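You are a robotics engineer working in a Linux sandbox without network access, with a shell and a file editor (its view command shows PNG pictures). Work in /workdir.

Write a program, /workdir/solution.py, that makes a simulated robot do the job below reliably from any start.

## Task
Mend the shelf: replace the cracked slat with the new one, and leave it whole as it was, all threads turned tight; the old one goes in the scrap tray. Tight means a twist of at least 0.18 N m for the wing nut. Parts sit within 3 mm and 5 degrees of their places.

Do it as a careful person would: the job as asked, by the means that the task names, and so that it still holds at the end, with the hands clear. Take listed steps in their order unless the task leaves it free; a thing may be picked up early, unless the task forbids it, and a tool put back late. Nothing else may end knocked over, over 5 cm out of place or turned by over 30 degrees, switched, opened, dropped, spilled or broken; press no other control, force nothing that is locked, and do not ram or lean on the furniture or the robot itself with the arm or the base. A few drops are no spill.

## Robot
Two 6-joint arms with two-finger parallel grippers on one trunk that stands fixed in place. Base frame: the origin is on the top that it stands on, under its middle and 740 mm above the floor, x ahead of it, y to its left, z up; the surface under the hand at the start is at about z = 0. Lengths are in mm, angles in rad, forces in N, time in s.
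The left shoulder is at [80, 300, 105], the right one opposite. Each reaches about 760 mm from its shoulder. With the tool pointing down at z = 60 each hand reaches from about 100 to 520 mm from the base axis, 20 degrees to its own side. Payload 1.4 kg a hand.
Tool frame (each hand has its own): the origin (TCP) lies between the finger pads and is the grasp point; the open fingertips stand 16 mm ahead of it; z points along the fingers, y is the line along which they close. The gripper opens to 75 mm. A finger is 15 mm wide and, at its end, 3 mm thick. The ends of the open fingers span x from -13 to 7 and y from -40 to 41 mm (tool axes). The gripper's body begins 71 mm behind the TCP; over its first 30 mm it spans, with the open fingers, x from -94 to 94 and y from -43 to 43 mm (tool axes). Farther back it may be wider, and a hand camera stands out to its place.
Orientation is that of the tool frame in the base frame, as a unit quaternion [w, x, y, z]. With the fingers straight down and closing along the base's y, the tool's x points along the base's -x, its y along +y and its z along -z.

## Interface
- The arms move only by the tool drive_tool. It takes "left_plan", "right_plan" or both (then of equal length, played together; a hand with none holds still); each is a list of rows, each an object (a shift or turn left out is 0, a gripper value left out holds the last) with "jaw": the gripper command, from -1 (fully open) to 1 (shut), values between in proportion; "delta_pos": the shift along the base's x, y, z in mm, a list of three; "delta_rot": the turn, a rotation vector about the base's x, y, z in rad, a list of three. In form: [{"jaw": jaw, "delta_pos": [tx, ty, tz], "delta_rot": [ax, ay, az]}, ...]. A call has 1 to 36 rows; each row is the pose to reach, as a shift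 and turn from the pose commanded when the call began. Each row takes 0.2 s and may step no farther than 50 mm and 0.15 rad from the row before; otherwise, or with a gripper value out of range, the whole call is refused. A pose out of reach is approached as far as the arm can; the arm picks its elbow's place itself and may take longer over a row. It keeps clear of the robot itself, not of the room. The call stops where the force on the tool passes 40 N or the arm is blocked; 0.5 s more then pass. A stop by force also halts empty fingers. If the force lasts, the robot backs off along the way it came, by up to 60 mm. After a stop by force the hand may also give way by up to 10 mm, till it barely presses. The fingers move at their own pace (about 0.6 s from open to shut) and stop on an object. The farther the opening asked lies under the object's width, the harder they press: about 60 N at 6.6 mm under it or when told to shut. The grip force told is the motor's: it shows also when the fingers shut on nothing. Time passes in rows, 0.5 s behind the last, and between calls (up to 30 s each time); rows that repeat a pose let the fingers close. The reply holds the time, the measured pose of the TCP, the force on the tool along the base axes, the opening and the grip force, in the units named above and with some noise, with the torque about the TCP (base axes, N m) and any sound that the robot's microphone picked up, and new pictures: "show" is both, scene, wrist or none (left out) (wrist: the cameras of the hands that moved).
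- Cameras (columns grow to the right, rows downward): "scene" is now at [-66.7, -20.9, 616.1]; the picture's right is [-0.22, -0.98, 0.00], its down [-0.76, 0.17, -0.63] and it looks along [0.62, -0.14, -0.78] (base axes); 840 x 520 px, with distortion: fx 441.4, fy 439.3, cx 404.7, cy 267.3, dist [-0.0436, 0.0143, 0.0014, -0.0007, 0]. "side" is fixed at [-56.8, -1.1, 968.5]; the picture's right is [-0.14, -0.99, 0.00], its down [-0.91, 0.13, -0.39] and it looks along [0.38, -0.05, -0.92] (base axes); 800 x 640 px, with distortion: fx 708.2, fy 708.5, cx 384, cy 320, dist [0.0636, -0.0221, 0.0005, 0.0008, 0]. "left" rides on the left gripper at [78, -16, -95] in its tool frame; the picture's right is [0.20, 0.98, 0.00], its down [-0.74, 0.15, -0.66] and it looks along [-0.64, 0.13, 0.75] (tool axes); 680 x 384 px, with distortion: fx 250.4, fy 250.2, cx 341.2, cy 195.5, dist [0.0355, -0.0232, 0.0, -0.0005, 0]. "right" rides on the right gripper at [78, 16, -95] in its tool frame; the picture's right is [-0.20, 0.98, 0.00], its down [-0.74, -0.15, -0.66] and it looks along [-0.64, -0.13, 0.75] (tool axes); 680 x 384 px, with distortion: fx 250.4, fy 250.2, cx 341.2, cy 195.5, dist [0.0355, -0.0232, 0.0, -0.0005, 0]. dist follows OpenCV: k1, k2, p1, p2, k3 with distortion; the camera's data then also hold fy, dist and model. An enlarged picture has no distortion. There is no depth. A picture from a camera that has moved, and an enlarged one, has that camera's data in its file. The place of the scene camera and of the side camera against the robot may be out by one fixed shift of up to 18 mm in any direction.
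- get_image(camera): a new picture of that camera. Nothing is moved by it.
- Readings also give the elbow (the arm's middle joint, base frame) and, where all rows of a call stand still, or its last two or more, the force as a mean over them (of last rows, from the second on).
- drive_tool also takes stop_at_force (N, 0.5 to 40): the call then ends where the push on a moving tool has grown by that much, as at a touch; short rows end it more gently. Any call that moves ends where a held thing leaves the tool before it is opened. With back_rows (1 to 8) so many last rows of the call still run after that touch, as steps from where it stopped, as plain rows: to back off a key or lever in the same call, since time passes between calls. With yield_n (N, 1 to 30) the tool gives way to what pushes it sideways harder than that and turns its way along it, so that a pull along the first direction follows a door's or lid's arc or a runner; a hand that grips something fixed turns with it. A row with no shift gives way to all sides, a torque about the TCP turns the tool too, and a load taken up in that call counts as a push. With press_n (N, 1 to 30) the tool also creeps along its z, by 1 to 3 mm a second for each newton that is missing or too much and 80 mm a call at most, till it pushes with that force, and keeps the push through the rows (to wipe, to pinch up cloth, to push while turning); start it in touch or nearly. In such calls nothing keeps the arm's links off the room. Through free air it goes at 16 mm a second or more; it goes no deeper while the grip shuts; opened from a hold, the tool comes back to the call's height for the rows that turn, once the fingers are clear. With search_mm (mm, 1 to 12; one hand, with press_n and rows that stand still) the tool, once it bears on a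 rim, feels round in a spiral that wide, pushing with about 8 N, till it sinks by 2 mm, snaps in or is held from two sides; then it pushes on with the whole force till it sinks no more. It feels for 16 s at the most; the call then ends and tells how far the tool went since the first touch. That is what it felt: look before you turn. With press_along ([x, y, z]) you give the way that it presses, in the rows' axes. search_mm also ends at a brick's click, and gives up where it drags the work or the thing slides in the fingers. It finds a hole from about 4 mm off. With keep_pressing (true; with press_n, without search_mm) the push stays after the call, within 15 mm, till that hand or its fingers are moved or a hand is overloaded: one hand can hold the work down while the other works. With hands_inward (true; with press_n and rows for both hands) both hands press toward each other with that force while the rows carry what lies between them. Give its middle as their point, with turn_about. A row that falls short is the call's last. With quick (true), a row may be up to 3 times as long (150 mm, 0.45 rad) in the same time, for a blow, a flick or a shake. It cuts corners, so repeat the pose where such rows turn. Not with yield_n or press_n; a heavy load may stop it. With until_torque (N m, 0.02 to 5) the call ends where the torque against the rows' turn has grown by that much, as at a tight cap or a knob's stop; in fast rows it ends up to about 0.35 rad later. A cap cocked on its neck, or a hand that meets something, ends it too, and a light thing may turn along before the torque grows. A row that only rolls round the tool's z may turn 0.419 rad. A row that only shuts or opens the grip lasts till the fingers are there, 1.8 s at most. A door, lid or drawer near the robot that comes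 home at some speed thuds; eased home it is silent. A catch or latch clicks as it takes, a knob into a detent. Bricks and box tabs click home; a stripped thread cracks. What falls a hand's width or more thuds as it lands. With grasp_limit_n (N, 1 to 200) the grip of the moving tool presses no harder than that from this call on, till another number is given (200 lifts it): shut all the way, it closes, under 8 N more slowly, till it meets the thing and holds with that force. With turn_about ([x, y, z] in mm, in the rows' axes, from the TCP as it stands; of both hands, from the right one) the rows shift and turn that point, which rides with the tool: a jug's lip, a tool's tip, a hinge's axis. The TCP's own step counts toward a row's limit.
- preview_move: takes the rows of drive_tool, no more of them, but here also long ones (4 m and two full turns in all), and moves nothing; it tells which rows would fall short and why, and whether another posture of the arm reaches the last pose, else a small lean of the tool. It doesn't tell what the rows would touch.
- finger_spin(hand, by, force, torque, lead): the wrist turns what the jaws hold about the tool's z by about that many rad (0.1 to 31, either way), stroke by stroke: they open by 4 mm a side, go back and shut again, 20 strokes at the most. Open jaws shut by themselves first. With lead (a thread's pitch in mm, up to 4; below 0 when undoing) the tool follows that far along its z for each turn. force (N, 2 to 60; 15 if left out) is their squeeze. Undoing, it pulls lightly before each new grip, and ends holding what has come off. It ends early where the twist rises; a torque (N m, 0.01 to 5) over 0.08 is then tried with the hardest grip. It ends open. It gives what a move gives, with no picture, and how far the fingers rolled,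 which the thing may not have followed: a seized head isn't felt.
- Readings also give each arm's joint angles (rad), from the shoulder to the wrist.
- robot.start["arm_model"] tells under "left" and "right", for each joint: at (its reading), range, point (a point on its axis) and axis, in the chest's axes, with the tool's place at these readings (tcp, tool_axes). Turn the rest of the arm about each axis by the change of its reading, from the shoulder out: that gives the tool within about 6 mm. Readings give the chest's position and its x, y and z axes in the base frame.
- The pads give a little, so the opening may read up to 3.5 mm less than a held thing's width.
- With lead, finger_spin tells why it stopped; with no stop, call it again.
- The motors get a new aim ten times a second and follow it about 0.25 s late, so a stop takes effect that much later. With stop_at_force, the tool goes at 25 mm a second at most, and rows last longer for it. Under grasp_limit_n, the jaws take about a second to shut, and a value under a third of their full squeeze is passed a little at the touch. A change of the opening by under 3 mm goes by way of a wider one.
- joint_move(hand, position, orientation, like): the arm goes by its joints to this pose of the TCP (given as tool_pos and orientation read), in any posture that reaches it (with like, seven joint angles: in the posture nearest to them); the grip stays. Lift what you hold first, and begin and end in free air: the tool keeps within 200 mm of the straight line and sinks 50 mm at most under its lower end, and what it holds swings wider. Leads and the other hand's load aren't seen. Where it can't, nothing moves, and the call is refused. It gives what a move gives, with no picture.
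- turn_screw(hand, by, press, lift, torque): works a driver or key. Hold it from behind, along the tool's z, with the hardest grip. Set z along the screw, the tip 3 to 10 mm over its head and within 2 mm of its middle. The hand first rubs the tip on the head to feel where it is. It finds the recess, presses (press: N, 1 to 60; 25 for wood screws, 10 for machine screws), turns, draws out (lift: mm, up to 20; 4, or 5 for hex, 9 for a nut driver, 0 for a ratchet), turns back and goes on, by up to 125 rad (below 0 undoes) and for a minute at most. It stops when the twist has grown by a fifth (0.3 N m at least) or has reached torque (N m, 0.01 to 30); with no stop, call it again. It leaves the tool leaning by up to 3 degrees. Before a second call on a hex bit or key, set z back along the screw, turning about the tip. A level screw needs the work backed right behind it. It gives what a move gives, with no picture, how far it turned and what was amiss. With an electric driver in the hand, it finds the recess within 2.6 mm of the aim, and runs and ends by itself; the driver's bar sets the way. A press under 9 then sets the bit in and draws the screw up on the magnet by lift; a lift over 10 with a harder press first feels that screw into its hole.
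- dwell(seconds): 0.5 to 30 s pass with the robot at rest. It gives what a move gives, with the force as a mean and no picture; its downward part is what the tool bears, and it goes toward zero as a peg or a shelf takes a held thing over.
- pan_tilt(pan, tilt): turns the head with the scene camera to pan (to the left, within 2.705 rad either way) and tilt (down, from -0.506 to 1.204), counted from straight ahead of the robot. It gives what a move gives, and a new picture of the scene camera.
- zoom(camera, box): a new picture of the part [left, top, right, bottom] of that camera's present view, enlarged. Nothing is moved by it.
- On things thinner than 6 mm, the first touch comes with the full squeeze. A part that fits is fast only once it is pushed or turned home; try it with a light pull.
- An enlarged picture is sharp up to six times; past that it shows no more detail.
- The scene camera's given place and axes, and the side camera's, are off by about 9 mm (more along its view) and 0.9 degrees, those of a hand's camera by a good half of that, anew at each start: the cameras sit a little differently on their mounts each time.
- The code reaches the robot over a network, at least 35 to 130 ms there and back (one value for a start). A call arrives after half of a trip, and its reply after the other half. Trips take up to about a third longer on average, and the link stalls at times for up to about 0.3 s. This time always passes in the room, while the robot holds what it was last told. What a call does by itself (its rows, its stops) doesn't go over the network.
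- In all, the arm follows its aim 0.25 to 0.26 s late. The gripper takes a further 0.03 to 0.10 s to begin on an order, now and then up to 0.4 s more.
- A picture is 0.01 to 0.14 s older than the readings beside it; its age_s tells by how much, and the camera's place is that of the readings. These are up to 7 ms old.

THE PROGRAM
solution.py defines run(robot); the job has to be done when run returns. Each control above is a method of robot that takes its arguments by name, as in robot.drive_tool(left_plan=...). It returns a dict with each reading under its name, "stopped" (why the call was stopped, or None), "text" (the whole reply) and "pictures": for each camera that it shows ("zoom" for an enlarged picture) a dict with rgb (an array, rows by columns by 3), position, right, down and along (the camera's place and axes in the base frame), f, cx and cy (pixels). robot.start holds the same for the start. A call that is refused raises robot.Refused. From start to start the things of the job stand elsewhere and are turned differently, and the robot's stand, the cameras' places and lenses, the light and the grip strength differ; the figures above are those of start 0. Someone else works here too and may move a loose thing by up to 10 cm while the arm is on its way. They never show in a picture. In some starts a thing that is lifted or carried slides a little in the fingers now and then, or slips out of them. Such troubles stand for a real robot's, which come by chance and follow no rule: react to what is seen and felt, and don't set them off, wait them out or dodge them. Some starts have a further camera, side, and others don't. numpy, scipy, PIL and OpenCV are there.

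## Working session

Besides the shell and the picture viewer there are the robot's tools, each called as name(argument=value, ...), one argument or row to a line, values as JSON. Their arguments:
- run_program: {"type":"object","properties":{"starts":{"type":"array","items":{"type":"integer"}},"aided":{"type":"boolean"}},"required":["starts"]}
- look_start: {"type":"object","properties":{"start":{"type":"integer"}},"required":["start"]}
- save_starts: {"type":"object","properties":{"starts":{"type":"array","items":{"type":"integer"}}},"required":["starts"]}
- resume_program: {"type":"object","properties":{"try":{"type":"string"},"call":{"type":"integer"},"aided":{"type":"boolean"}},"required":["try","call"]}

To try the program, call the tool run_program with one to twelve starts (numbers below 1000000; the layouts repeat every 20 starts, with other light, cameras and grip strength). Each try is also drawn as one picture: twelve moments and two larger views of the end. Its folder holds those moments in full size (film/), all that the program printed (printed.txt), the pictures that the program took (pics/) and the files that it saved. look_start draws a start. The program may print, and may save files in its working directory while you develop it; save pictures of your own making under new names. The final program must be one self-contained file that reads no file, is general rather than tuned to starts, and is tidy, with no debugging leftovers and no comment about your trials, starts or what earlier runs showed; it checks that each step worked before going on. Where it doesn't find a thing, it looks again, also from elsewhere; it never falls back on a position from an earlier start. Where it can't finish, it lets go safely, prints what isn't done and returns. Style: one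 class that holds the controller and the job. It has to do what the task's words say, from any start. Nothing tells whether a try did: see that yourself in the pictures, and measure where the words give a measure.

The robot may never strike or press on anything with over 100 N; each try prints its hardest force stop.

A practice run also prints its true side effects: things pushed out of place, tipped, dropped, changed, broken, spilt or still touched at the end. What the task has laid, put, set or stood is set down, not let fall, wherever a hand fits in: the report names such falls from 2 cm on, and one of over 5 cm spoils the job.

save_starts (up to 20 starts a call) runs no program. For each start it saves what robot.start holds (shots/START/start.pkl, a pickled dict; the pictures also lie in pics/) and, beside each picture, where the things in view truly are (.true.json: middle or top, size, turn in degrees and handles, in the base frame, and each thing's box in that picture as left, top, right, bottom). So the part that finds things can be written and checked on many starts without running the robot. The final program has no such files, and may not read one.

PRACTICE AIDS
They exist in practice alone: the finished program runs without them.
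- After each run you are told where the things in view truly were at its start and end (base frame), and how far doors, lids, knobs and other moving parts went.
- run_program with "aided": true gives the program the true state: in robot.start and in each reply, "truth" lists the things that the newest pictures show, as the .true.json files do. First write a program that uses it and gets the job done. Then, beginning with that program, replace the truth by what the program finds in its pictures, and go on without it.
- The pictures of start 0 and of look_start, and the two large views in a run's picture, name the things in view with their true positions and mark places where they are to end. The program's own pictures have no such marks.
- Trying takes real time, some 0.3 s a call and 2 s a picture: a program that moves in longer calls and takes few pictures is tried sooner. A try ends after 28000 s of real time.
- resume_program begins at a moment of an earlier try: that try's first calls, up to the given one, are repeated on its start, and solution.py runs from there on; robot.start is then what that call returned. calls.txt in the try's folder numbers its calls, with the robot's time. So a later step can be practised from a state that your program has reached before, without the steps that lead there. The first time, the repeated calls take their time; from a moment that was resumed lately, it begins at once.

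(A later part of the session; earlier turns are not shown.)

```bash
cd /workdir && cat src/c_look.py
```

```text
    # ------------------------------------------------------------ looking

    @staticmethod
    def finger_bodies(tool, gap):
        return [body(FINGERS[s], tool @ pose((0, s * gap / 2, 0))) for s in SIDES]

    def hand_bodies(self, arm):
        return self.finger_bodies(self.tool(arm), self.opening(arm)) + [body(PALM, self.tool(arm))]

    def arm_bodies(self, arm):
        joints = self.posture(arm, self.reading(arm)).places[:5]
        return [body(LINK, pose(point)) for a, b in zip(joints, joints[1:]) for point in np.linspace(a, b, 6)]

    def landmarks(self):
        return [self.frame] + [part for part in self.parts if part.seated]

    def scenery(self, subjects):
        return [thing for thing in [self.frame, self.table] + self.parts if all(thing is not subject for subject in subjects)]

    def bystanders(self, subjects):
        """Everything but the subjects: what may hide them or show behind them."""
        return self.scenery(subjects) + [piece for arm in self.arms for piece in self.hand_bodies(arm)]

    def clearance(self, points, part):
        """How high points are over whatever, other than the part, lies under them."""
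        return cast(ZENITH, unit(points - ZENITH), self.scenery([part]) + self.fixtures)[0] - norm(points - ZENITH, axis=1)

    def hand_picture(self, arm, point=None, enlarged=1.0):
        """A new view of a hand's camera, truly placed, enlarged round a point."""
        lens = arm.lens
        lens.pose = self.tool(arm) @ arm.mount
        if enlarged == 1.0:
            view = view_of(self.robot.get_image(camera=arm.name)["pictures"][arm.name])
        else:
            half = lens.size / enlarged / 2
            middle = np.clip(project(lens, point), half, lens.size - half)
            box = [int(edge) for edge in np.r_[middle - half, middle + half].round()]
            view = view_of(self.robot.zoom(camera=arm.name, box=box)["pictures"]["zoom"])
        view.pose = lens.pose
        return view

    def overviews(self):
        """New views of the table from the head, turned this way and that, and from the side camera if there is one."""
        for pan in (0.0, -0.45, 0.45):
            yield view_of(self.robot.pan_tilt(pan=pan, tilt=0.95)["pictures"]["scene"])
        if "side" in self.robot.start["pictures"]:
            yield view_of(self.robot.get_image(camera="side")["pictures"]["side"])

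    def calibrate_camera(self, arm):
        """Finds how the hand's camera truly sits, from the outline of the open fingers."""
        tool = self.tool(arm)
        view = self.hand_picture(arm, apply(tool, (0, 0, -15)), 1.6)
        fingers = [body(finger.shape[:3], finger.pose) for finger in self.finger_bodies(tool, self.opening(arm))]
        fit = best_fit(view, fingers, [], tool[:3, 3], spread(8, (0.6, 0.3, 0.6), tool[:3, :3]), True)
        if fit.share > 0.55:
            arm.mount = inv(nudged(tool, fit.step)) @ view.pose
        return fit.share > 0.55

    def look(self, arm, point=None, enlarged=1.0):
        """Takes a picture with the hand's camera and learns from the shelf in it where the hand truly is."""
        reading = self.reading(arm)
        travel = step_between(arm.last_look, reading)
        memory = 0.8 * np.exp(-norm(travel[:3]) / 100 - norm(travel[3:]))
        fading = np.r_[np.ones(len(ERROR_SIGMA)), np.full(6, memory)]
        arm.errors, arm.last_look = arm.errors * fading, reading
        arm.doubt = arm.doubt * np.outer(fading, fading) + np.diag(np.r_[0 * ERROR_SIGMA, PLAY_SIGMA] ** 2) * (1 - memory ** 2)
        view, terms = self.hand_picture(arm, point, enlarged), self.error_terms(arm, reading)
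        prior, marks = terms @ arm.doubt @ terms.T, self.landmarks()
        arguments = view, marks, self.bystanders(marks), self.tool(arm)[:3, 3]
        fit = best_fit(*arguments, prior + spread(0.5, 0.1), np.trace(prior[:3, :3]) > 9)
        if fit.share < 0.5:
            fit = max(fit, best_fit(*arguments, prior + spread(3, 0.7), True), key=lambda f: f.count)
        view.placed = fit.share > 0.42 and fit.count > 60
        if view.placed:
            information = inv(inv(fit.information + 1e-3 * inv(prior)) + spread(0.1, 0.05))
            arm.doubt = inv(inv(arm.doubt) + terms.T @ information @ terms)
            arm.errors = arm.errors - arm.doubt @ terms.T @ information @ fit.step
            view.pose = self.tool(arm) @ arm.mount
        view.doubt, view.hand = terms @ arm.doubt @ terms.T, self.hand_bodies(arm)
        if arm.held is not None:
            arm.held.pose = self.tool(arm) @ arm.grip
        return view

    def locate(self, arm, part, prior):
        """Tells whether the hand's camera shows a part within the prior or, clearly better, near it; notes its pose."""
        point, held = apply(part.pose, (0, 0, 8)), part is arm.held
        view = self.look(arm, point, 2.0 if part.small else 1.0)
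        others, prior, wider = self.bystanders([part]), prior + view.doubt * (not held), 25 * prior + view.doubt
        if part.small:
            view = self.hand_picture(arm, point, 3.5)
        fit = fit_shape(view, part.shape, part.pose, others, prior)
        if fit.share < 0.8:
            tool = self.tool(arm)
            swung = [pivoted(part.pose, apply(tool, (0, 0, PAD)), tool[:3, 1] * angle) for angle in np.arange(-0.8, 0.81, 0.1)]
            options = [fit_shape(view, part.shape, guess, others, 9 * prior) for guess in swung if held]
            other = max(options + [fit_shape(view, part.shape, part.pose, others, wider, True)], key=lambda f: f.share * (f.count > 20))
            if other.share > max(part.sure, fit.share + 0.15):
                fit = other
        if not (part.small or part.seated):
            fit = fit_ends(view, part, fit, others, prior)
        found = fit.share > part.likely and fit.count > 20
        if found:
            part.pose = fit.pose
        return found

    # ------------------------------------------------------------ searching

    def fallen(self, part, where):
        """The pose in which a part comes to rest when it drops straight down; a long one tips on what lies under it."""
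        if part.small:
            return raised(where, -self.clearance(apply(where, part.points), part).min())
        level, sole = levelled(where), part.points[part.points[:, 2] < 0.1] * (1 - 3 / part.size)
        rise, along, across = linprog((1, 0, 0), -np.c_[np.ones(len(sole)), sole[:, :2]], self.clearance(apply(level, sole), part),
                                      bounds=[(None, None), (-0.6, 0.6), (-0.6, 0.6)]).x
        return level @ pose((0, 0, rise), rot((across, -along, 0)))

    def on_table(self, view, part, region):
        """A score and a pose for the likeliest place of a flat part on the table."""
        others = self.bystanders([part, self.table]) + self.fixtures + [link for arm in self.arms for link in self.arm_bodies(arm)]
        yaws = yaw_of(part.pose) + np.radians(np.arange(-90, 90, 6))
        return find_flat(view, [body(part.shape, pose())], part.size, region, yaws, others)

    def choose_pose(self, view, part, guesses, prior):
        """Tells whether a part surely shows, lying on something, near one of the guessed poses; notes its pose."""
        others = self.bystanders([part])
        if len(guesses) > 5:
            fits = [fit_shape(view, part.shape, guess, others, prior) for guess in guesses]
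            guesses = [guesses[k] for k in np.argsort([-fit.share for fit in fits])[:5]]
        fits = [fit_shape(view, part.shape, guess, others, prior, True) for guess in guesses]
        for fit in sorted(fits, key=lambda option: -option.share):
            lying = fit.pose[2, 3] < self.fallen(part, fit.pose)[2, 3] + 8
            if fit.share > part.sure and fit.count > 20 and lying and novelty(view, body(part.shape, fit.pose), others) > 0.35:
                part.pose = (fit if part.small else fit_ends(view, part, fit, others, prior)).pose
                return True
        return False

    def spot_long(self, view, part, place):
        """Tells whether a long part shows on the table near a place, or on whatever lies at that place."""
        score, flat = self.on_table(view, part, (place[:2, 3], (240, 240)))
        return ((score > 0.5 and self.choose_pose(view, part, [flat], spread((7, 7, 0.3), (0.2, 0.2, 3)) + view.doubt))
                or self.choose_pose(view, part, [self.fallen(part, guess) for guess in (place, flat)], spread((12, 12, 3), (4, 4, 7))))

    def spot_small(self, arm, view, part, place):
        """Tells whether a small part shows, either way up, at a place or where the view has something unexplained."""
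        strange = [point for point in strange_spots(view, self.bystanders([part]), 8) if distance_to(self.fixtures, [point]) > 0]
        attitudes = [rot_z(yaw) for yaw in np.radians(np.arange(0, 180 if part.shape is NUT else 1, 30))]
        attitudes += [rot_z(yaw) @ tumble for yaw in np.radians(np.arange(0, 360, 30)) for tumble in part.tumbles]
        for point in sorted(strange[:5], key=lambda p: norm(p - place[:3, 3])) + [self.fallen(part, place)[:3, 3]]:
            guesses = [self.fallen(part, pose(point, axes) @ pose((0, 0, -0.4 * part.size[2]))) for axes in attitudes]
            if self.choose_pose(self.hand_picture(arm, point, 3.5), part, guesses, spread((7, 7, 3), (5, 5, 12))):
                return True
        return False

    def spot(self, arm, part, place):
        """Tells whether a part shows anywhere near a place in the hand's view; notes its pose."""
        view = self.look(arm)
        return self.spot_small(arm, view, part, place) if part.small else self.spot_long(view, part, place)

    def likely_places(self, part):
        """Where to look for a part: where it last was, where the overviews show its like, then all over the table."""
        if any(part is known for known in self.parts):
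            yield from part.trail + [part.pose]
        if not part.small:
            self.withdraw()
            for view in self.overviews():
                view.pose = self.head @ view.pose
                score, guess = self.on_table(view, part, ((-30, 0), (320, 560)))
                if score > 0.3:
                    yield guess
        points = sorted(product((30, -160), (0, -170, -340, 170, 340), [0]), key=lambda point: norm(point - part.pose[:3, 3]))
        yield from map(pose, points)

    def hover_poses(self, arm, part, point, yaw):
        """Poses from which the hand's camera sees a part at a point, from three sides, clear of the fingers."""
        bearing, broadside = self.bearing(arm, point), yaw + np.pi / 2 * (part.size[0] > part.size[1])
        for heading in bearing + wrap(broadside - bearing + np.radians([0, 60, -60]), np.pi):
            options = [pose(point, rot(rot_z(bearing) @ (0, -lean, 0)) @ hand_axes(heading, 0)) @ pose((0.42 * height - 40, 0, -height))
                       for height in ((104, 75) if part.small else (170, 135, 104, 75)) for lean in np.radians([0, 10, 20, 30])]
            yield from [tool for tool in options if self.room(arm, tool) > LEAST_ROOM][:1]

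    def search(self, part, places=None):
        """Finds a part by hovering over one likely place after another."""
        tried = []
        for place in places or self.likely_places(part):
            point = np.clip(place[:3, 3], (-260, -420, RAIL_Z), (BACK_X, 420, RAIL_Z))
            if any(norm(point - other) < 30 for other in tried):
                continue
            tried.append(point)
            arm = min(self.arms, key=lambda a: norm(point - apply(self.base, a.foot)) - 60 * (a is self.working))
            for tool in self.hover_poses(arm, part, point, yaw_of(place)):
                self.engage(arm)
                self.travel(arm, tool, gap=OPEN)
                if self.spot(arm, part, place):
                    part.trail = []
                    return
        if part.small and distance_to([self.frame], [part.pose[:3, 3]]) == 0:
            part.pose = pose(np.clip(part.pose[:3, 3], (-60, -120, 0), (60, 120, 0)))
        raise Setback(f"the {part.name} is not to be found")
```

```bash
cd /workdir && cat src/d_handle.py
```

```text
    # ------------------------------------------------------------ choosing arms, grips and places

    @staticmethod
    def aloft(part, where):
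        """The pose raised so far that the part clears the studs."""
        return raised(where, STUD_Z + (8 if part.small else 19) - underside(part, where))

    def leeway(self, arm, part, where, hand):
        """The arm's least room when it holds a part, with the hand placed so on it, at a pose and above it."""
        idle = next(other for other in self.arms if other is not arm)
        if norm(where[:2, 3] - idle.rest[:2, 3]) < 220 or norm(where[:2, 3] - apply(self.base, idle.foot)[:2]) < 220:
            return -1.0
        return min(self.room(arm, level @ hand) for level in (self.aloft(part, where), where))

    def snags(self, part, tool, gap):
        """How many points of the hand, at a pose, would be in something other than the part."""
        pieces = self.finger_bodies(tool, gap) + [body(PALM + HOUSING, tool)]
        points = np.vstack([apply(thing.pose, piece.points[::4]) for thing in pieces for piece in thing.shape])
        return (self.clearance(points, part) < -2.5).sum()

    def handiest(self, arm, part, goal, hand, least=LEAST_ROOM):
        """The cost and pose of the best way round to lay a part, held so, at a goal."""
        options = [(np.inf, goal)]
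        for turn in part.turns:
            end = nudged(goal, np.r_[0, 0, 0, 0, 0, turn])
            room = self.leeway(arm, part, end, hand)
            if room > least and self.snags(part, end @ hand, 2 * min(part.size[:2]) + SLACK) < SNAGS:
                options.append(((0.03 if part.small else 0.3) * (turn != 0) - 0.1 * room, end))
                if turn == 0:
                    break
        return min(options, key=lambda option: option[0])

    def plan_move(self, part, start, goal, arms=None, leans=LEANS):
        """The handiest arm and grip that take a part from one pose to another, or None."""
        plans = []
        for arm, hold in product(arms or self.arms, part.holds):
            for lean in leans:
                hand = hand_at(hold.point, hold.yaw, lean)
                room = self.leeway(arm, part, start, hand)
                snags = self.snags(part, start @ hand, hold.width + SLACK) if room > LEAST_ROOM else SNAGS
                cost = self.handiest(arm, part, goal, hand)[0] if snags < SNAGS else np.inf
                if cost < np.inf:
                    cost += lean + 0.05 * snags + 0.006 * norm(hold.point[:2]) + 0.03 * (arm is not self.working) - 0.2 * room
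                    plans.append(SimpleNamespace(cost=cost, arm=arm, hand=hand, hold=hold))
                    break
        return min(plans, key=lambda plan: plan.cost, default=None)

    def plan_return(self, part, start):
        """The arm and grip that take a part from a pose back to its place, or None."""
        if part.shape is NUT:
            return self.plan_move(part, start, start, [part.plan.arm], [part.plan.lean])
        return self.plan_move(part, start, part.home)

    def side_grips(self, part):
        """The arms and grips that can take a tumbled part, the fingertips down on what it lies on."""
        heading = np.arctan2(part.pose[1, 2], part.pose[0, 2])
        for hold, lean in product(part.side_holds, TIPPING_LEANS):
            point = apply(part.pose, hold.point)
            depth = (point[2] - underside(part, part.pose) - 3.5 - 2 * abs(lean)) / np.cos(lean)
            hand = inv(part.pose) @ hand_at(point, heading + hold.yaw, lean) @ pose((0, 0, depth))
            if self.snags(part, part.pose @ hand, hold.width + SLACK) < SNAGS / 2:
                for arm in self.arms:
                    if self.leeway(arm, part, part.pose, hand) > LEAST_ROOM:
                        yield SimpleNamespace(arm=arm, hand=hand, hold=hold)

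    def plan_righting(self, part):
        """The grip and the free place with which a tumbled part is stood as nearly upright as can be."""
        options = [(plan, pose(axes=hand_axes(0, lean) @ plan.hand[:3, :3].T)) for plan in self.side_grips(part) for lean in TIPPING_LEANS]
        spots = list(islice(self.free_spots(part, part.pose[:3, 3], 40), 8))
        for plan, attitude in sorted(options, key=lambda option: tilt_of(option[1]) + 0.05 * (option[0].arm is not self.working)):
            for spot in spots:
                goal = raised(spot @ attitude, -underside(part, attitude))
                if self.handiest(plan.arm, part, goal, plan.hand)[0] < np.inf:
                    return plan, berth(self.table, goal)
        raise Setback(f"the {part.name} lies where it cannot be gripped")

    def spacing(self, part, where):
        """How far a part at a pose is from the nearest other thing on the table."""
        others = [thing for thing in [self.frame] + self.parts + self.fixtures if thing is not part]
        return distance_to(others + [booking for booking in self.bookings if booking.part is not part], apply(where, part.points))

    def free_spots(self, part, near, margin=20):
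        """Poses for a part on the table in front of the robot, a margin clear of everything; the nearest first."""
        points = sorted(product(range(-290, 61, 25), range(-425, 426, 25), [0]), key=lambda point: norm(point - near))
        for point, yaw in product(points, np.radians([0] if part.small else [0, 90, 30, -30, 60, -60])):
            spot = pose(point, rot_z(yaw))
            if apply(inv(self.base) @ spot, part.points)[:, 0].min() > 50 and self.spacing(part, spot) > margin:
                yield spot

    def parking(self, part):
        """Free spots, the nearest to the shelf's front first, from which one arm can take a part back to its place."""
        for margin in ((35, 20) if part.small else (20,)):
            spots = self.free_spots(part, np.array([-200, 0, 0]), margin)
            yield from (spot for spot in spots if self.plan_return(part, spot))

    def plan_stage(self, part, place):
        """The grip for a part and where to lay it: in its place or, if that takes two moves, at a stop on the way."""
        if tumbled(part):
            return self.plan_righting(part)
        goal = self.goal_of(place)
        plan = self.plan_move(part, part.pose, goal)
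        if plan:
            return plan, place
        if self.plan_move(part, part.pose, part.pose):
            for spot in self.free_spots(part, (part.pose[:3, 3] + goal[:3, 3]) / 2):
                plan = self.plan_move(part, part.pose, spot)
                if plan and self.plan_move(part, spot, goal):
                    return plan, berth(self.table, spot)
        raise Setback(f"the {part.name} is out of reach")

    def withdraw(self, but=None):
        """Takes the arms to their places of rest beside the shelf."""
        for arm in self.arms:
            if arm is not but and norm(step_between(self.tool(arm), arm.rest)[:3]) > 50:
                self.travel(arm, arm.rest, gap=OPEN)

    def engage(self, arm):
        """Gives the shelf over to one arm."""
        self.withdraw(but=arm)
        self.working = arm
        if not arm.ready:
            self.prepare(arm)

    def prepare(self, arm):
        """Learns where a hand and its camera truly are, from its fingers and from views of the shelf."""
        side, calibrated, arm.views = np.sign(arm.foot[1]), self.calibrate_camera(arm), []
        for x, y, z, yaw in STATIONS:
            self.travel(arm, hand_at((x, y * side, z), np.radians(yaw * side), LEANS[0]), gap=OPEN)
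            calibrated = calibrated or self.calibrate_camera(arm)
            if calibrated:
                arm.views += [view for view in [self.look(arm)] if view.placed]
            if len(arm.views) == 3:
                arm.ready = True
                return
        raise Setback(f"the {arm.name} hand's camera does not show the shelf")

    # ------------------------------------------------------------ handling parts

    def grasp(self, arm, part, width):
        """Shuts the fingers on a part and notes how it lies in the hand: the pads centre it between them."""
        self.send(arm, [arm.aim] * 2, gap=0)
        if abs(self.opening(arm) + 1 - width) > 3.5:
            raise Setback(f"the fingers missed the {part.name}")
        arm.held, arm.grip, arm.width = part, inv(self.tool(arm)) @ part.pose, self.opening(arm)
        if not part.small:
            arm.grip[:3, :3] = rot_z(-wrap(yaw_of(arm.grip[:3, :3] @ DOWN), np.pi / 2)) @ arm.grip[:3, :3]
        arm.grip[1, 3] -= apply(arm.grip, (0, 0, part.size[2] / 2))[1]
        arm.first_grip, part.seated = arm.grip, False

    def let_go(self, arm):
        """Opens the fingers a little and rises clear."""
        arm.held = None
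        self.send(arm, [arm.aim] * 2, gap=arm.gap or self.opening(arm) + SLACK)
        self.settle(arm, [self.eased(arm, raised(self.aimed(arm), 25))], pace=8)

    def lifts(self, arm, height):
        """Pulls gently, and tells whether the held part rose from the shelf.  If not, the pull is taken back."""
        start, errors, doubt = self.tool(arm), arm.errors, arm.doubt
        self.ease(arm, [raised(start, height)])
        if self.tool(arm)[2, 3] > start[2, 3] + 0.37 * height:
            self.look(arm)
        if self.tool(arm)[2, 3] > start[2, 3] + 0.37 * height:
            return True
        arm.errors, arm.doubt = errors, doubt
        self.ease(arm, [start])
        return False

    def pick(self, part, plan):
        arm = plan.arm
        self.engage(arm)
        self.travel(arm, raised(part.pose @ plan.hand, 45), gap=plan.hold.width + SLACK)
        play = 1.0 if part.seated else 2.0
        if not self.locate(arm, part, spread((play, play, 0.3), (0.2, 0.2, play))):
            raise Setback(f"the {part.name} is not where it was")
        if self.room(arm, part.pose @ plan.hand) < 0 or self.snags(part, part.pose @ plan.hand, arm.gap) > 2 * SNAGS:
            raise Setback(f"the {part.name} needs another grip")
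        self.reach(arm, raised(part.pose @ plan.hand, 18), 2.5)
        self.ease(arm, [part.pose @ plan.hand])
        if not self.locate(arm, part, spread((1, 1, 0.2), (0.2, 0.2, 1))):
            raise Setback(f"the {part.name} is not where it was")
        if norm(step_between(self.tool(arm), part.pose @ plan.hand)[:3]) > 1.6:
            self.reach(arm, part.pose @ plan.hand)
        self.grasp(arm, part, plan.hold.width)
        if not self.lifts(arm, 14):
            arm.held = None
            raise Setback(f"the {part.name} sticks")

    def see_grip(self, arm):
        """Finds how the held part now lies in the hand."""
        self.locate(arm, arm.held, spread((1.0, 0.2, 0.6), (0.4, 1.2, 0.4), self.tool(arm)[:3, :3]))
        arm.grip = inv(self.tool(arm)) @ arm.held.pose

    def carrying_pose(self, arm):
        return self.aloft(arm.held, arm.held.pose) @ inv(arm.grip)

    def hoist(self, arm):
        self.send(arm, self.path(arm, [self.eased(arm, self.carrying_pose(arm))], 6))
        self.see_grip(arm)

    def carry(self, arm, goal):
        """Carries the held part to above a goal, high enough however it hangs in the fingers."""
        self.travel(arm, self.aloft(arm.held, goal) @ inv(arm.grip), self.carrying_pose(arm)[2, 3])
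        self.see_grip(arm)

    @staticmethod
    def check_grip(arm):
        if norm(step_between(arm.first_grip, arm.grip)[3:]) > 0.12:
            raise Setback(f"the {arm.held.name} has turned in the fingers")

    def jiggle(self, arm, where, size):
        """Rubs the held part round a pose, so that it slips over a rim that it rests on."""
        turn = 0 if arm.held.small else 0.008
        phases = np.linspace(0, 4 * np.pi, 25)[1:]
        steps = [size * np.sin(a / 4) ** 0.5 * np.array([np.cos(a), np.sin(a), 0, 0, 0, turn * np.sin(2.5 * a)]) for a in phases]
        aims = self.path(arm, [nudged(where, step) @ inv(arm.grip) for step in steps])
        self.send(arm, aims + self.shiver(arm, aims[-1])[3:])

    def drift(self, arm, goal):
        """The level shift and turn that would bring the held part over the goal."""
        self.see_grip(arm)
        return step_between(arm.held.pose, goal) * (1, 1, 0, 0, 0, 1)

    def lower(self, arm, goal, snug):
        """Lowers the held part to the goal; into a snug place it is steered and jiggled where it catches."""
        part, bias, sizes = arm.held, np.zeros(6), [9, 7, 5, 8, 6, 4, 6, 4, 3] if snug else []
        most, near = np.array([5, 5, 0, 0, 0, 0.03]), 3.0 if snug else 8.0
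        height = part.pose[2, 3] - goal[2, 3]
        while True:
            wanted = -5 if height < near + 1 else height - 9
            self.ease(arm, [nudged(raised(goal, wanted), bias) @ inv(arm.grip)])
            height = part.pose[2, 3] - goal[2, 3]
            if height < (near if wanted == -5 else 1.5):
                return
            if height < max(wanted + 5, near):
                bias = np.zeros(6)
            elif sizes:
                bias = np.clip(bias + 0.8 * self.drift(arm, goal), -most, most)
                self.jiggle(arm, nudged(raised(goal, height - 6), bias), sizes.pop())
                height = part.pose[2, 3] - goal[2, 3]
            else:
                raise Setback(f"the {part.name} does not go down")

    @staticmethod
    def goal_of(place):
        return levelled(place.on.pose) @ place.offset

    def goal_in_grip(self, arm, place):
        """The pose in which the held part, as it now lies in the hand, can be laid in a place."""
        if place.snug:
            self.check_grip(arm)
        cost, goal = self.handiest(arm, arm.held, self.goal_of(place), inv(arm.grip), 0.02)
        if cost == np.inf:
            raise Setback(f"the {arm.held.name} cannot reach its place in this grip")
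        return goal

    def place(self, arm, place):
        """Lays the held part in a place and lets it go."""
        part = arm.held
        self.hoist(arm)
        self.carry(arm, self.goal_in_grip(arm, place))
        if place.on is self.tray:
            if not (self.locate(arm, self.tray, spread((2, 2, 0.3), (0.2, 0.2, 1))) or self.spot(arm, self.tray, self.tray.pose)):
                raise Setback("the scrap tray is not where it was")
            self.carry(arm, self.goal_in_grip(arm, place))
        goal = self.goal_in_grip(arm, place)
        above = raised(goal, max(place.rim - goal[2, 3], 0) + 4)
        if place.snug:
            self.reach(arm, raised(above, 6) @ inv(arm.grip), np.inf)
            self.see_grip(arm)
        self.reach(arm, above @ inv(arm.grip), 1.2 if place.snug else 4.0, pace=12)
        self.lower(arm, goal, place.snug)
        self.let_go(arm)
        if not self.locate(arm, part, spread((1.5, 1.5, 0.6), (0.4, 0.4, 1.5))):
            raise Setback(f"the {part.name} does not lie as it was laid")

    def empty_hand(self):
        """Lays down what the working hand still holds, on a free spot near by, and rises clear."""
        arm, part, tried = self.working, self.working.held, []
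        for spot in self.free_spots(part, part.pose[:3, 3]) if part else ():
            if arm.held is None or len(tried) == 3:
                break
            if all(norm(spot[:3, 3] - other) > 80 for other in tried) and self.handiest(arm, part, spot, inv(arm.grip))[0] < np.inf:
                tried.append(spot[:3, 3])
                try:
                    if underside(part, part.pose) < STUD_Z and not self.lifts(arm, 12):
                        break
                    return self.place(arm, berth(self.table, spot))
                except Setback as setback:
                    print(f"While freeing the hand: {setback}.")
        if arm.held is not None:
            self.ease(arm, [raised(self.tool(arm), -max(0, self.clearance(apply(part.pose, part.points), part).min()))])
        return self.let_go(arm)

    def move(self, part, place):
        """Takes a part one stage towards a place.  If that goes wrong, it frees the hand and finds the part again."""
        plan, stage = (None, place) if self.working.held else self.plan_stage(part, place)
        try:
            if plan:
                self.pick(part, plan)
            self.place(self.working, stage)
        except Setback as setback:
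            print(f"Looking again: {setback}.")
            self.empty_hand()
            self.search(part)
            if place.on is self.tray:
                self.search(self.tray)

    def lies_in(self, part, place):
        miss = inv(self.goal_of(place)) @ part.pose
        turn = 0 if part.small else abs(wrap(yaw_of(miss), np.pi))
        level = abs(miss[2, 3]) < (2.5 if place.snug else 8) and tilt_of(miss) * max(part.size) < (3.5 if place.snug else 9)
        return level and tilt_of(miss) < 0.09 and norm(miss[:2, 3]) < place.slack and turn * max(part.size) < place.slack + 1

    def bring(self, part, place):
        for _ in range(ATTEMPTS):
            self.move(part, place)
            if self.lies_in(part, place):
                return
        raise Setback(f"the {part.name} does not get to its place")

    def is_parked(self, part):
        """Whether a part stands on the open table, ready to be taken back to its place."""
        standing = part is not self.working.held and part.pose[2, 3] < 7 and tilt_of(part.pose) < (0.25 if part.small else 0.06)
        return standing and self.spacing(part, part.pose) > 10 and self.plan_return(part, part.pose) is not None

    def set_aside(self, part):
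        """Parks a part on the table, unless it is parked already; each try goes to another spot."""
        spots = islice(self.parking(part), ATTEMPTS)
        while not self.is_parked(part):
            spot = next(spots, None)
            if spot is None:
                raise Setback(f"the {part.name} cannot be laid aside")
            self.move(part, berth(self.table, spot))
        self.bookings = [booking for booking in self.bookings if booking.part is not part]
```

```bash
cd /workdir && cat src/e_nut.py src/f_job.py; cat dev/dbg.py; cat dev/build.sh; cat dev/e18.py dev/e19.py; cat dev/ed.py
```

```text
    # ------------------------------------------------------------ turning the wing nuts

    def plan_turning(self, nut):
        """The arm, lean and range of the hand's yaw for work on a nut on its stud."""
        yaws, plans = np.radians(np.arange(-115, 116, 5)), []
        for arm, lean in product(self.arms, LEANS):
            points = [apply(nut.home, (0, 0, z)) for z in (6, 28)]
            usable = [yaw for yaw in yaws if all(self.room(arm, hand_at(point, yaw, lean)) > LEAST_ROOM for point in points)]
            if len(usable) > 12:
                span = usable[-1] - usable[0]
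                cost = lean + 3 * max(0, 1.9 - span) - 0.1 * span
                plans.append(SimpleNamespace(cost=cost, arm=arm, lean=lean, middle=usable[0] + span / 2, span=span))
        if not plans:
            raise Setback("a wing nut is out of reach")
        return min(plans, key=lambda plan: plan.cost)

    def see_nut(self, arm, nut):
        """Tells whether a nut sits squarely on its stud; notes how high, and how its wings stand."""
        seat = np.r_[nut.home[:2, 3], np.clip(nut.pose[2, 3], COLLAR_Z, THREAD_Z)]
        view, others = self.look(arm, seat + (0, 0, 8), 2.2), self.bystanders([nut])
        prior = spread((0.4, 0.4, 0.8), (0.3, 0.3, 8))
        for rise, turn in product((0, -2.5, 2.5), np.radians([0, 20, -20, 40, -40, 60, -60, 80, -80])):
            guess = pose(seat + (0, 0, rise), rot_z(yaw_of(nut.pose) + turn))
            fit = fit_shape(view, NUT, guess, others, prior)
            if fit.share > nut.likely:
                nut.pose = fit.pose
                return True
        return False

    def on_stud(self, nut, plan):
        """Looks from above whether a nut is on its stud; if it is not, finds where it is."""
        for yaw in plan.middle + plan.span * np.array([0, 0.3]):
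            if norm(nut.pose[:2, 3] - nut.home[:2, 3]) > 15:
                break
            self.engage(plan.arm)
            self.travel(plan.arm, hand_at(apply(nut.home, (0, 0, 40)), yaw, plan.lean), gap=WING_GAP)
            if self.see_nut(plan.arm, nut):
                return True
            self.search(nut)
        return False

    @staticmethod
    def screwing(nut, tool, angle, pitch=PITCH):
        """Tool poses that turn about the nut's axis and follow its thread."""
        axis, angles = pose(nut.pose[:3, 3]), np.linspace(0, angle, int(abs(angle) / 0.13) + 2)[1:]
        return [axis @ pose((0, 0, pitch * a / (2 * np.pi)), rot_z(a)) @ inv(axis) @ tool for a in angles]

    def grip_on_stud(self, nut, plan, way):
        """Grips a nut, by its hub or its wings, for the longest stroke that way.  Returns that stroke."""
        arm, first, wings = plan.arm, plan.middle - way * plan.span / 2, None
        for _ in range(4):
            if wings is None or abs(wrap(yaw_of(nut.pose) - wings)) > 0.1:
                wings = yaw_of(nut.pose)
                lost, hold = min(((max((way * (wings + hold.yaw - first) + 0.1) % (2 * np.pi) - 0.1, 0), hold)
                                  for hold in HUB_HOLDS + WING_HOLDS), key=lambda option: option[0])
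            elif norm(apply(self.tool(arm), (0, 0, PAD)) - nut.pose[:3, 3] - hold.point) < 3:
                break
            start = hand_at(nut.pose[:3, 3] + hold.point, first + way * lost, plan.lean)
            self.settle(arm, self.screwing(nut, self.aimed(arm), self.turn_between(arm, self.aimed(arm), start), 0) + [start])
            arm.aim = self.reading(arm)
            if not self.see_nut(arm, nut):
                raise Setback("the wing nut does not show on its stud")
        self.grasp(arm, nut, hold.width)
        return way * (plan.span - lost)

    def twist(self, arm, angle, **options):
        return self.send(arm, self.path(arm, self.screwing(arm.held, self.tool(arm), angle)), **options)

    def release_nut(self, arm):
        arm.held = None
        self.send(arm, [arm.aim] * 2, gap=WING_GAP)

    def work_nut(self, nut, plan, way, turn):
        """Grips a nut and turns it, stroke after stroke.  Tells whether a turn ended the work, or the nut left its stud."""
        for _ in range(ATTEMPTS):
            if not self.on_stud(nut, plan):
                return False
            try:
                for _ in range(45):
                    if turn(self.grip_on_stud(nut, plan, way)):
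                        return True
                    self.release_nut(plan.arm)
                break
            except Setback as setback:
                print(f"Looking again: {setback}.")
                self.release_nut(plan.arm)
        raise Setback("a wing nut does not turn as it should")

    def unscrew(self, nut, plan):
        """Turns a nut until it comes off, as a rule in the hand."""
        strokes = []

        def turn(stroke):
            self.twist(plan.arm, stroke)
            strokes.append(stroke)
            height = max(nut.pose[2, 3], COLLAR_Z + PITCH * sum(strokes) / (2 * np.pi))
            return height > THREAD_Z - 0.3 and self.lifts(plan.arm, 9)

        self.work_nut(nut, plan, 1, turn)

    def start_nut(self, nut, plan):
        """Sets a nut on its stud and turns it under a light push until the thread holds it."""
        arm, grip = plan.arm, self.plan_return(nut, nut.pose)
        self.pick(nut, grip)
        self.hoist(arm)
        goal = pose((*nut.home[:2, 3], THREAD_Z), rot_z(plan.middle + plan.span / 2 - grip.hold.yaw))
        for size in (4, 5, 6, 7):
            self.check_grip(arm)
            self.carry(arm, goal)
            self.check_grip(arm)
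            self.reach(arm, raised(goal, 4.5) @ inv(arm.grip), 1.2)
            self.ease(arm, [raised(goal, -5) @ inv(arm.grip)])
            self.jiggle(arm, nudged(raised(goal, -5), 0.8 * self.drift(arm, goal)), size)
            self.ease(arm, self.screwing(nut, raised(self.tool(arm), -5), -plan.span))
            if not self.lifts(arm, 9):
                return self.release_nut(arm)
        raise Setback("the wing nut does not take the thread")

    def tighten(self, nut, plan):
        """Runs a nut down, then turns it by small steps until the twist is well over what is asked."""
        arm, running, stops = plan.arm, [0.1], []

        def turn(stroke):
            if stops and stops[-1] < COLLAR_Z + 1.8:
                return self.draw_tight(arm, stroke, np.median(running) + 2 * TIGHT)
            if self.twist(arm, stroke, until_torque=0.25):
                stops.append(nut.pose[2, 3])
            else:
                running.append(self.torque(arm))
            return len(stops) > 4

        if not self.work_nut(nut, plan, -1, turn):
            raise Setback("the wing nut came off its stud")
        self.release_nut(arm)
        if not self.on_stud(nut, plan) or nut.pose[2, 3] > COLLAR_Z + 1.8 or len(stops) > 4:
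            raise Setback("the wing nut binds before it is down")

    def draw_tight(self, arm, stroke, torque):
        """Tells whether the held nut withstood that torque within the stroke."""
        for _ in range(int(abs(stroke) / 0.05)):
            self.send(arm, self.path(arm, self.screwing(arm.held, self.aimed(arm), -0.05)) * 3)
            if self.torque(arm) > torque:
                self.send(arm, self.path(arm, [self.tool(arm)]))
                return True
        return False

    # ------------------------------------------------------------ the job

    def find_shelf(self):
        """Finds the shelf in an overview, and from then on reckons in its frame."""
        marks = self.landmarks()
        for view in chain([view_of(self.robot.start["pictures"]["scene"])], self.overviews()):
            score, guess = find_flat(view, marks, (135, 185, 36), ((380, 0), (300, 500)), np.radians(np.arange(-30, 31, 5)), [])
            moved = [body(mark.shape, guess @ mark.pose) for mark in marks]
            fit = best_fit(view, moved, [], guess[:3, 3], spread(12, 2), True)
            if score > 0.5 and fit.share > 0.35:
                break
        else:
            raise Setback("the shelf is not to be found")
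        shelf = nudged(guess, fit.step)
        self.head, self.base = inv(shelf), inv(pose(shelf[:3, 3] * (1, 1, 0), rot_z(yaw_of(shelf))))
        self.fixtures = [sized_body(LEAFLET, pose((BACK_X + 105, 0, 0))), sized_body(POST, self.base)]
        for arm in self.arms:
            self.fixtures.append(sized_body(MOUNT, self.base @ pose(arm.foot * (1, 1, 0))))
            arm.aim = arm.last_look = self.reading(arm)
            foot, side = apply(self.base, arm.foot), np.sign(arm.foot[1])
            bearing = side * np.arcsin(np.clip((390 - side * foot[1]) / 280, 0, 0.9))
            arm.rest = hand_at(foot * (1, 1, 0) + rot_z(bearing) @ (280, 0, 125), bearing, 0.15)

    def find_cracked_slat(self):
        """Finds the slat with a crack in the views of one hand or, failing that, of both."""
        shares = np.zeros(len(self.slats))
        for arm in sorted(self.arms, key=lambda a: norm(apply(self.base, a.foot))):
            self.engage(arm)
            for view in arm.views:
                shares += [crack_share(view, slat, self.scenery([slat]) + view.hand) for slat in self.slats]
            second, first = np.sort(shares)[-2:]
            if first > 0.01 + 2 * second:
                self.old_slat = self.slats[shares.argmax()]
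                self.old_slat.shape, self.old_slat.name = OLD_SLAT, "cracked slat"
                return
        raise Setback("no slat shows a crack")

    def find_loose(self, name, home):
        part = new_part(name, home)
        self.search(part)
        self.parts.append(part)
        return part

    def survey(self):
        """Finds all things, plans the work on the nuts, and books room on the table for the battens."""
        self.find_shelf()
        self.withdraw()
        self.find_cracked_slat()
        self.new_slat = self.find_loose("slat", self.old_slat.home[:3, 3])
        self.tray = self.find_loose("scrap tray", (0, 0, 0))
        self.slats = [self.new_slat if slat is self.old_slat else slat for slat in self.slats]
        for nut in self.nuts:
            nut.plan = self.plan_turning(nut)
        for batten in self.battens[::-1]:
            self.bookings += [sized_body(BATTEN, spot, part=batten) for spot in islice(self.parking(batten), 1)]

    def sunk_parts(self):
        """The small parts that have fallen between the slats."""
        return [part for part in self.nuts + self.collars if (np.abs(apply(part.pose, (0, 0, 6))) < (80, 140, RAIL_Z - 4)).all()]

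    def take_apart(self):
        """Takes off the nuts, collars and battens, as far as they are on, and parks them on the table."""
        for part in self.nuts + self.collars + self.battens:
            if all(part is not sunk for sunk in self.sunk_parts()):
                if part.shape is NUT:
                    self.unscrew(part, part.plan)
                self.set_aside(part)

    def scrap_old_slat(self):
        place = berth(self.tray, pose((0, 0, TRAY_Z)), rim=self.tray.size[2] + 6, slack=45)
        if not self.lies_in(self.old_slat, place):
            self.bring(self.old_slat, place)

    def fish_out(self):
        """Takes out one slat after another until what has fallen between them can be picked up."""
        for part in self.sunk_parts():
            places = [part.pose]
            while not self.is_parked(part):
                try:
                    self.search(part, places if any(slat.seated for slat in self.slats) else None)
                    self.set_aside(part)
                except Setback:
                    seated = [slat for slat in self.slats if slat.seated]
                    if not seated:
                        raise
                    slat = min(seated, key=lambda s: norm(s.pose[:3, 3] - part.pose[:3, 3]))
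                    self.set_aside(slat)
                    places = [part.pose, slat.home]

    def seat(self, part, rim):
        if not part.seated:
            self.bring(part, berth(self.frame, part.home, rim, slack=2.8))
            part.pose, part.seated = part.home, True

    def put_in_slats(self):
        for slat in self.slats:
            self.seat(slat, RAIL_Z)

    def put_back_battens_and_collars(self):
        for part in self.battens[::-1] + self.collars[::-1]:
            self.seat(part, STUD_Z)

    def fasten(self, nut):
        """Screws a nut on tight; whenever that goes wrong, it is taken off and laid aside for a new start."""
        for _ in range(ATTEMPTS):
            self.set_aside(nut)
            try:
                self.start_nut(nut, nut.plan)
                return self.tighten(nut, nut.plan)
            except Setback as setback:
                print(f"Starting again: {setback}.")
                self.empty_hand()
                self.search(nut)
                self.unscrew(nut, nut.plan)
        raise Setback("a wing nut does not go on")

    def fasten_nuts(self):
        for nut in self.nuts[::-1]:
            self.fasten(nut)

    def mend(self):
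        """Does the steps in turn.  If a part falls between the slats, the shelf is opened again to get it out."""
        steps = [("finding the things", self.survey),
                 ("taking off the wing nuts, collars and battens", self.take_apart),
                 ("laying the cracked slat in the scrap tray", self.scrap_old_slat),
                 ("picking up what fell into the frame", self.fish_out),
                 ("putting in the new slat", self.put_in_slats),
                 ("putting back the battens and collars", self.put_back_battens_and_collars),
                 ("tightening the wing nuts", self.fasten_nuts),
                 ("taking the hands clear", self.withdraw)]
        done, reopenings = 0, 3
        while done < len(steps):
            try:
                steps[done][1]()
                done += 1
            except (Setback, self.robot.Refused) as reason:
                if not (self.sunk_parts() and reopenings):
                    print(f"Stopped: {reason}.  Not done: {'; '.join(name for name, _ in steps[done:])}.")
                    return self.stand_down()
                print(f"Opening the shelf: {reason}.")
                done, reopenings = 1, reopenings - 1
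        return print("The shelf is mended.")

    def stand_down(self):
        try:
            self.empty_hand()
            self.withdraw()
        except (Setback, self.robot.Refused) as reason:
            print(f"The hands are not clear: {reason}.")


def run(robot):
    ShelfMender(robot).mend()


import pickle, time
np.set_printoptions(suppress=True, precision=1, linewidth=200)
DEG = np.array([1, 1, 1, 57.3, 57.3, 57.3])
SHAPES = ('FRAME', 'SLAT', 'OLD_SLAT', 'BATTEN', 'COLLAR', 'NUT', 'TRAY', 'TABLE')
FITS = []
_best_fit = best_fit


def best_fit(*a):
    FITS.append(_best_fit(*a))
    return FITS[-1]


def fits():
    s = ' '.join('%.2f/%d' % (f.share, f.count) for f in (FITS if len(FITS) < 4 else sorted(FITS, key=lambda f: -f.share)[:3]))
    FITS.clear()
    return s


def show(T):
    return '[%.1f %.1f %.1f y%.1f t%.1f]' % (*T[:3, 3], np.degrees(yaw_of(T)), np.degrees(tilt_of(T)))


class Tap:
    def __init__(self, robot, outer):
        self.__dict__.update(r=robot, o=outer, calls=0, start=robot.start, Refused=robot.Refused)

    def __getattr__(self, k):
        def f(**kw):
            self.calls += 1
            r = getattr(self.r, k)(**kw)
            if 'truth' in r: self.o.readings['truth'] = r['truth']
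            if r.get('pictures'): self.o.raw = list(r['pictures'].values())[0]
            odd = [l for l in r['text'].split('\n') if 'sound' in l or 'heard' in l]
            if r.get('stopped') or odd: self.o.say('!!', k, r.get('stopped'), odd)
            return r
        return f


def traced(name, after=None, top=False):
    def f(self, *a, **k):
        if top and self.depth == 0:
            self.op += 1
            if self.op < self.skip: return
            self.checkpoint(self.op)
        self.depth += 1
        if after is None: self.say('>', name, *[x.name for x in a if hasattr(x, 'name')])
        try:
            r = getattr(ShelfMender, name)(self, *a, **k)
            if after: self.say('<', name, getattr(r, 'name', r), after(self, *a, **k))
        except Setback as e:
            if not hasattr(e, 'told'): self.say('!! SETBACK in', name, e); e.told = 1
            raise
        finally:
            self.depth -= 1
        return r
    return f


def heldinfo(s, arm, *a, **k):
    return '%s gap %.1f F %s Tz %.2f' % (s.about(arm.held) if arm.held else '', s.opening(arm), np.array(s.readings[arm.name + '_ft_force']), s.torque(arm))


class Debug(ShelfMender):
    n = depth = op = skip = 0
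    save = True

    def __init__(self, robot):
        super().__init__(Tap(robot, self))
        f = [t for t in robot.start.get('truth', []) if t['name'] == 'shelf frame']
        self.F0 = np.array(f[0]['centre']) * (1, 1, 0) if f else np.zeros(3)

    def say(self, *a):
        with open('log.txt', 'a') as f: print('%d %ds' % (self.robot.calls, self.readings['time']) + ' ' * self.depth, *a, file=f)

    def truth(self, name, near):
        T = self.readings.get('truth') or []
        c = [(np.r_[(np.array(t['centre']) - self.F0)[:2], t['foot_top_z'][0]], t['yaw'] + 90, t['tilt']) for t in T if name in t['name'] and 'centre' in t and 'tilt' in t]
        return '%s y%d t%d' % min(c, key=lambda a: norm(a[0] - near)) if c else ''

    def about(self, part):
        return show(part.pose) + ' true ' + self.truth(part.name, part.pose[:3, 3])

    def hand_picture(self, *a):
        v = super().hand_picture(*a)
        self.n += 1
        v.n = self.n
        self.view = v
        return v

    def dump(self, v, tag):
        if not self.save: return
        ps = self.parts + ([tag] if hasattr(tag, 'name') and all(tag is not p for p in self.parts) else [])
        if hasattr(tag, 'name'): tag = [p is tag for p in ps].index(True)
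        parts = [([k for k in SHAPES if globals()[k] is p.shape][0], p.pose, p.seated) for p in ps]
        d = dict(v.__dict__, rgb=cv2.imencode('.png', self.raw['rgb'])[1], parts=parts, hands=[(self.tool(a), self.opening(a)) for a in self.arms], truth=self.readings.get('truth'), F0=self.F0,
                 readings=[self.reading(a) for a in self.arms], tag=tag, base=self.base, hand=None)
        pickle.dump(d, open(f'v{v.n:03d}.pkl', 'wb'))

    def look(self, arm, point=None, enlarged=1.0):
        before = self.tool(arm); fits()
        v = super().look(arm, point, enlarged)
        self.say(f'  look v{v.n} {arm.name[0]} x{enlarged} {v.placed}', fits(), step_between(before, self.tool(arm)) * DEG)
        self.dump(v, 'look')
        return v

    def locate(self, arm, part, prior):
        r = super().locate(arm, part, prior)
        self.say(f'  fit v{self.n} {part.name} {r}', fits(), self.about(part))
        self.dump(self.view, part)
        return r

    def choose_pose(self, v, part, guesses, prior):
        r = super().choose_pose(v, part, guesses, prior)
        self.say(f'  choose v{v.n} {part.name} {r}', fits(), 'guess', show(guesses[0]), self.about(part))
        self.dump(v, part)
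        return r

    def on_table(self, *a):
        r = super().on_table(*a)
        self.say('  on_table %.2f' % r[0], show(r[1]))
        return r

    def see_nut(self, arm, nut):
        r = super().see_nut(arm, nut)
        self.say(f'  nut v{self.n} {r}', fits(), self.about(nut))
        self.dump(self.view, nut)
        return r

    def calibrate_camera(self, arm):
        fits()
        r = super().calibrate_camera(arm)
        self.say(f'  cal v{self.n} {r}', fits(), arm.mount[:3, 3])
        self.view.pose = self.tool(arm) @ arm.mount
        self.dump(self.view, 'cal')
        return r

    reach = traced('reach', lambda s, arm, t, *a, **k: step_between(t, s.tool(arm)) * DEG)
    ease = traced('ease', lambda s, arm, t: str(step_between(t[-1], s.tool(arm)) * DEG) + heldinfo(s, arm))
    twist = traced('twist', lambda s, arm, angle, **k: '%d ' % np.degrees(angle) + heldinfo(s, arm))
    for _n in ('grasp', 'jiggle', 'hoist', 'lifts', 'draw_tight', 'carry'):
        locals()[_n] = traced(_n, heldinfo)
    for _n in ('pick', 'place', 'prepare', 'start_nut', 'tighten', 'search', 'empty_hand', 'plan_righting', 'fish_out'):
        locals()[_n] = traced(_n)
    for _n in ('survey', 'unscrew', 'set_aside', 'scrap_old_slat', 'seat', 'fasten'):
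        locals()[_n] = traced(_n, top=True)

    def checkpoint(self, k):
        """state at step k, for resume_program at call self.robot.calls"""
        shapes = {id(globals()[n]): n for n in SHAPES}
        for a in self.arms: a.views = []

        class P(pickle.Pickler):
            def persistent_id(s, o): return shapes.get(id(o))
        with open(f'cp{k:02d}_call{self.robot.calls}.pkl', 'wb') as f:
            P(f).dump(dict({a: b for a, b in self.__dict__.items() if a not in ('robot', 'view', 'raw')}, _calls=self.robot.calls))
        self.say('== checkpoint', k)

    @classmethod
    def restore(cls, robot, blob):
        import io

        class U(pickle.Unpickler):
            def persistent_load(s, n): return globals()[n]
        self = cls.__new__(cls)
        self.__dict__.update(U(io.BytesIO(blob)).load())
        self.robot = Tap(robot, self)
        self.robot.calls = self._calls
        self.skip, self.op = self.op, 0
        self.readings.update({k: v for k, v in robot.start.items() if k != 'pictures'})
        return self


def run(robot):
    Debug(robot).mend()
#!/bin/bash
# build.sh [debug-file]: concatenates src into core.py (final) and solution.py (with debug tail if given)
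cd /workdir; cat src/[a-z]_*.py > core.py; cat core.py "$@" > solution.py; python3 -m py_compile solution.py
from u import *
class R:
    def __init__(s,st): s.start=st
def mk(s):
    st=pickle.load(open(f'shots/{s}/start.pkl','rb'))
    m=ShelfMender(R(st)); m.find_shelf()
    T=sum([json.load(open(f))['things'] for f in glob.glob(f'shots/{s}/pics/*s[ci]*.true.json')],[])
    F=np.array([t for t in T if t['name']=='shelf frame'][0]['centre'])*(1,1,0)
    return m,st,T,F
if __name__=='__main__':
  for s in range(20):
    m,st,T,F=mk(s); t0=time.time()
    v=view_of(st['pictures']['scene']); v.pose=m.head@v.pose
    out=f'{s} base err {(inv(m.base)[:2,3]-F[:2]).round()} '
    for name in ('slat','scrap tray'):
        p=new_part(name,(0,0,0)); sc,g=m.on_table(v,p,((-30,0),(320,560)))
        t=[t for t in T if t['name']==name and (name!='slat' or t['centre'][2]<10)]
        out+=f'| {name} {sc:.2f} '+(f"{(g[:2,3]-(t[0].get('centre',t[0].get('top'))-F)[:2]).round()} {wrap(np.degrees(yaw_of(g))-t[0]['yaw']-90,180):.0f}" if t else str(g[:2,3]))
    print(out,'%.1fs'%(time.time()-t0),[ (a.rest[:2,3].round(),round(m.room(a,a.rest),2)) for a in m.arms])
"""dry planning of all moves in all layouts"""
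from e18 import *
for s in map(int,sys.argv[1:]):
    m,st,T,F=mk(s); t0=time.time()
    t=[t for t in T if t['name']=='slat' and t['centre'][2]<10][0]
    new=new_part('slat',(0,-33,20)); new.pose=pose((t['centre']-F)*(1,1,0),rot_z(np.radians(t['yaw']+90)))
    m.tray=new_part('scrap tray',(5,380,0)); m.parts+=[new,m.tray]; old=m.slats[1]
    out=f'{s}: '
    for pt,near in ((new.pose,0),(m.tray.pose,0),(pose((94,0,0)),1),(pose((-94,0,0)),1),(pose((0,-33,0)),0)):
        point=np.r_[pt[:2,3],32]; arm=min(m.arms,key=lambda a:norm(point-apply(m.base,a.foot)))
        out+=f'h{len(list(m.hover_poses(arm,m.nuts[0] if near else new,point,yaw_of(pt))))} '
    m.working=m.arms[1]
    for nut,col,x in zip(m.nuts,m.collars,(-48,20)): nut.aside,col.aside=pose((x,33,32)),pose((x,99,32))
    m.battens[0].aside=pose((-162,0,0)); m.battens[1].aside=pose((-20,-99,32),rot_z(np.pi/2))
    for n in m.nuts:
        p=n.plan=m.plan_turning(n); m.working=p.arm; out+=f'{p.arm.name[0]}{np.degrees(p.lean):.0f}/{np.degrees(p.span):.0f}{"" if m.is_free(n,n.aside) else "!busy"} '; n.pose=n.aside
    def mv(part,goal):
        global out
        p=m.plan_move(part,part.pose,goal)
        if p is None:
            r=m.relay(part,goal); out+=f'relay{r.offset[:2,3]}{yaw_of(r.offset):.1f} '; mv(part,r.offset); return mv(part,goal)
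        p.lean=np.pi-tilt_of(p.hand); m.working=p.arm; part.pose=m.handiest(p.arm,part,goal,p.hand)[1]
        out+=f'{part.name[0]}:{p.arm.name[0]}{np.degrees(p.lean):.0f},{np.degrees(p.hold.yaw):.0f},{p.hold.point[:2].sum():.0f}'+(f'(c{p.cost:.1f})' if p.cost-p.lean>.22 else '')+' '
    for p in m.collars+m.battens:
        if not m.is_free(p,p.aside): out+='!busy '
        mv(p,p.aside)
    mv(old,pose((5,380,4))); mv(new,new.home)
    for p in m.battens[::-1]+m.collars[::-1]: mv(p,p.home)
    for n in m.nuts[::-1]:
        g=m.plan_move(n,n.pose,n.pose,[n.plan.arm],[n.plan.lean]); out+=f'n{np.degrees(g.hold.yaw):.0f} '
    print(out,'%.0fs'%(time.time()-t0),flush=True)
def sub(p, a, b):
    p='/workdir/src/'+p if '/' not in p else p
    s=open(p).read(); assert s.count(a)==1,(p,a,s.count(a)); open(p,'w').write(s.replace(a,b))
def span(p, a, b, new):
    p='/workdir/src/'+p if '/' not in p else p
    s=open(p).read(); i=s.index(a); j=s.index(b,i) if b else len(s); open(p,'w').write(s[:i]+new+s[j:])
A,B,C,D,E,F='a_geom.py b_ctrl.py c_look.py d_handle.py e_nut.py f_job.py'.split()
```

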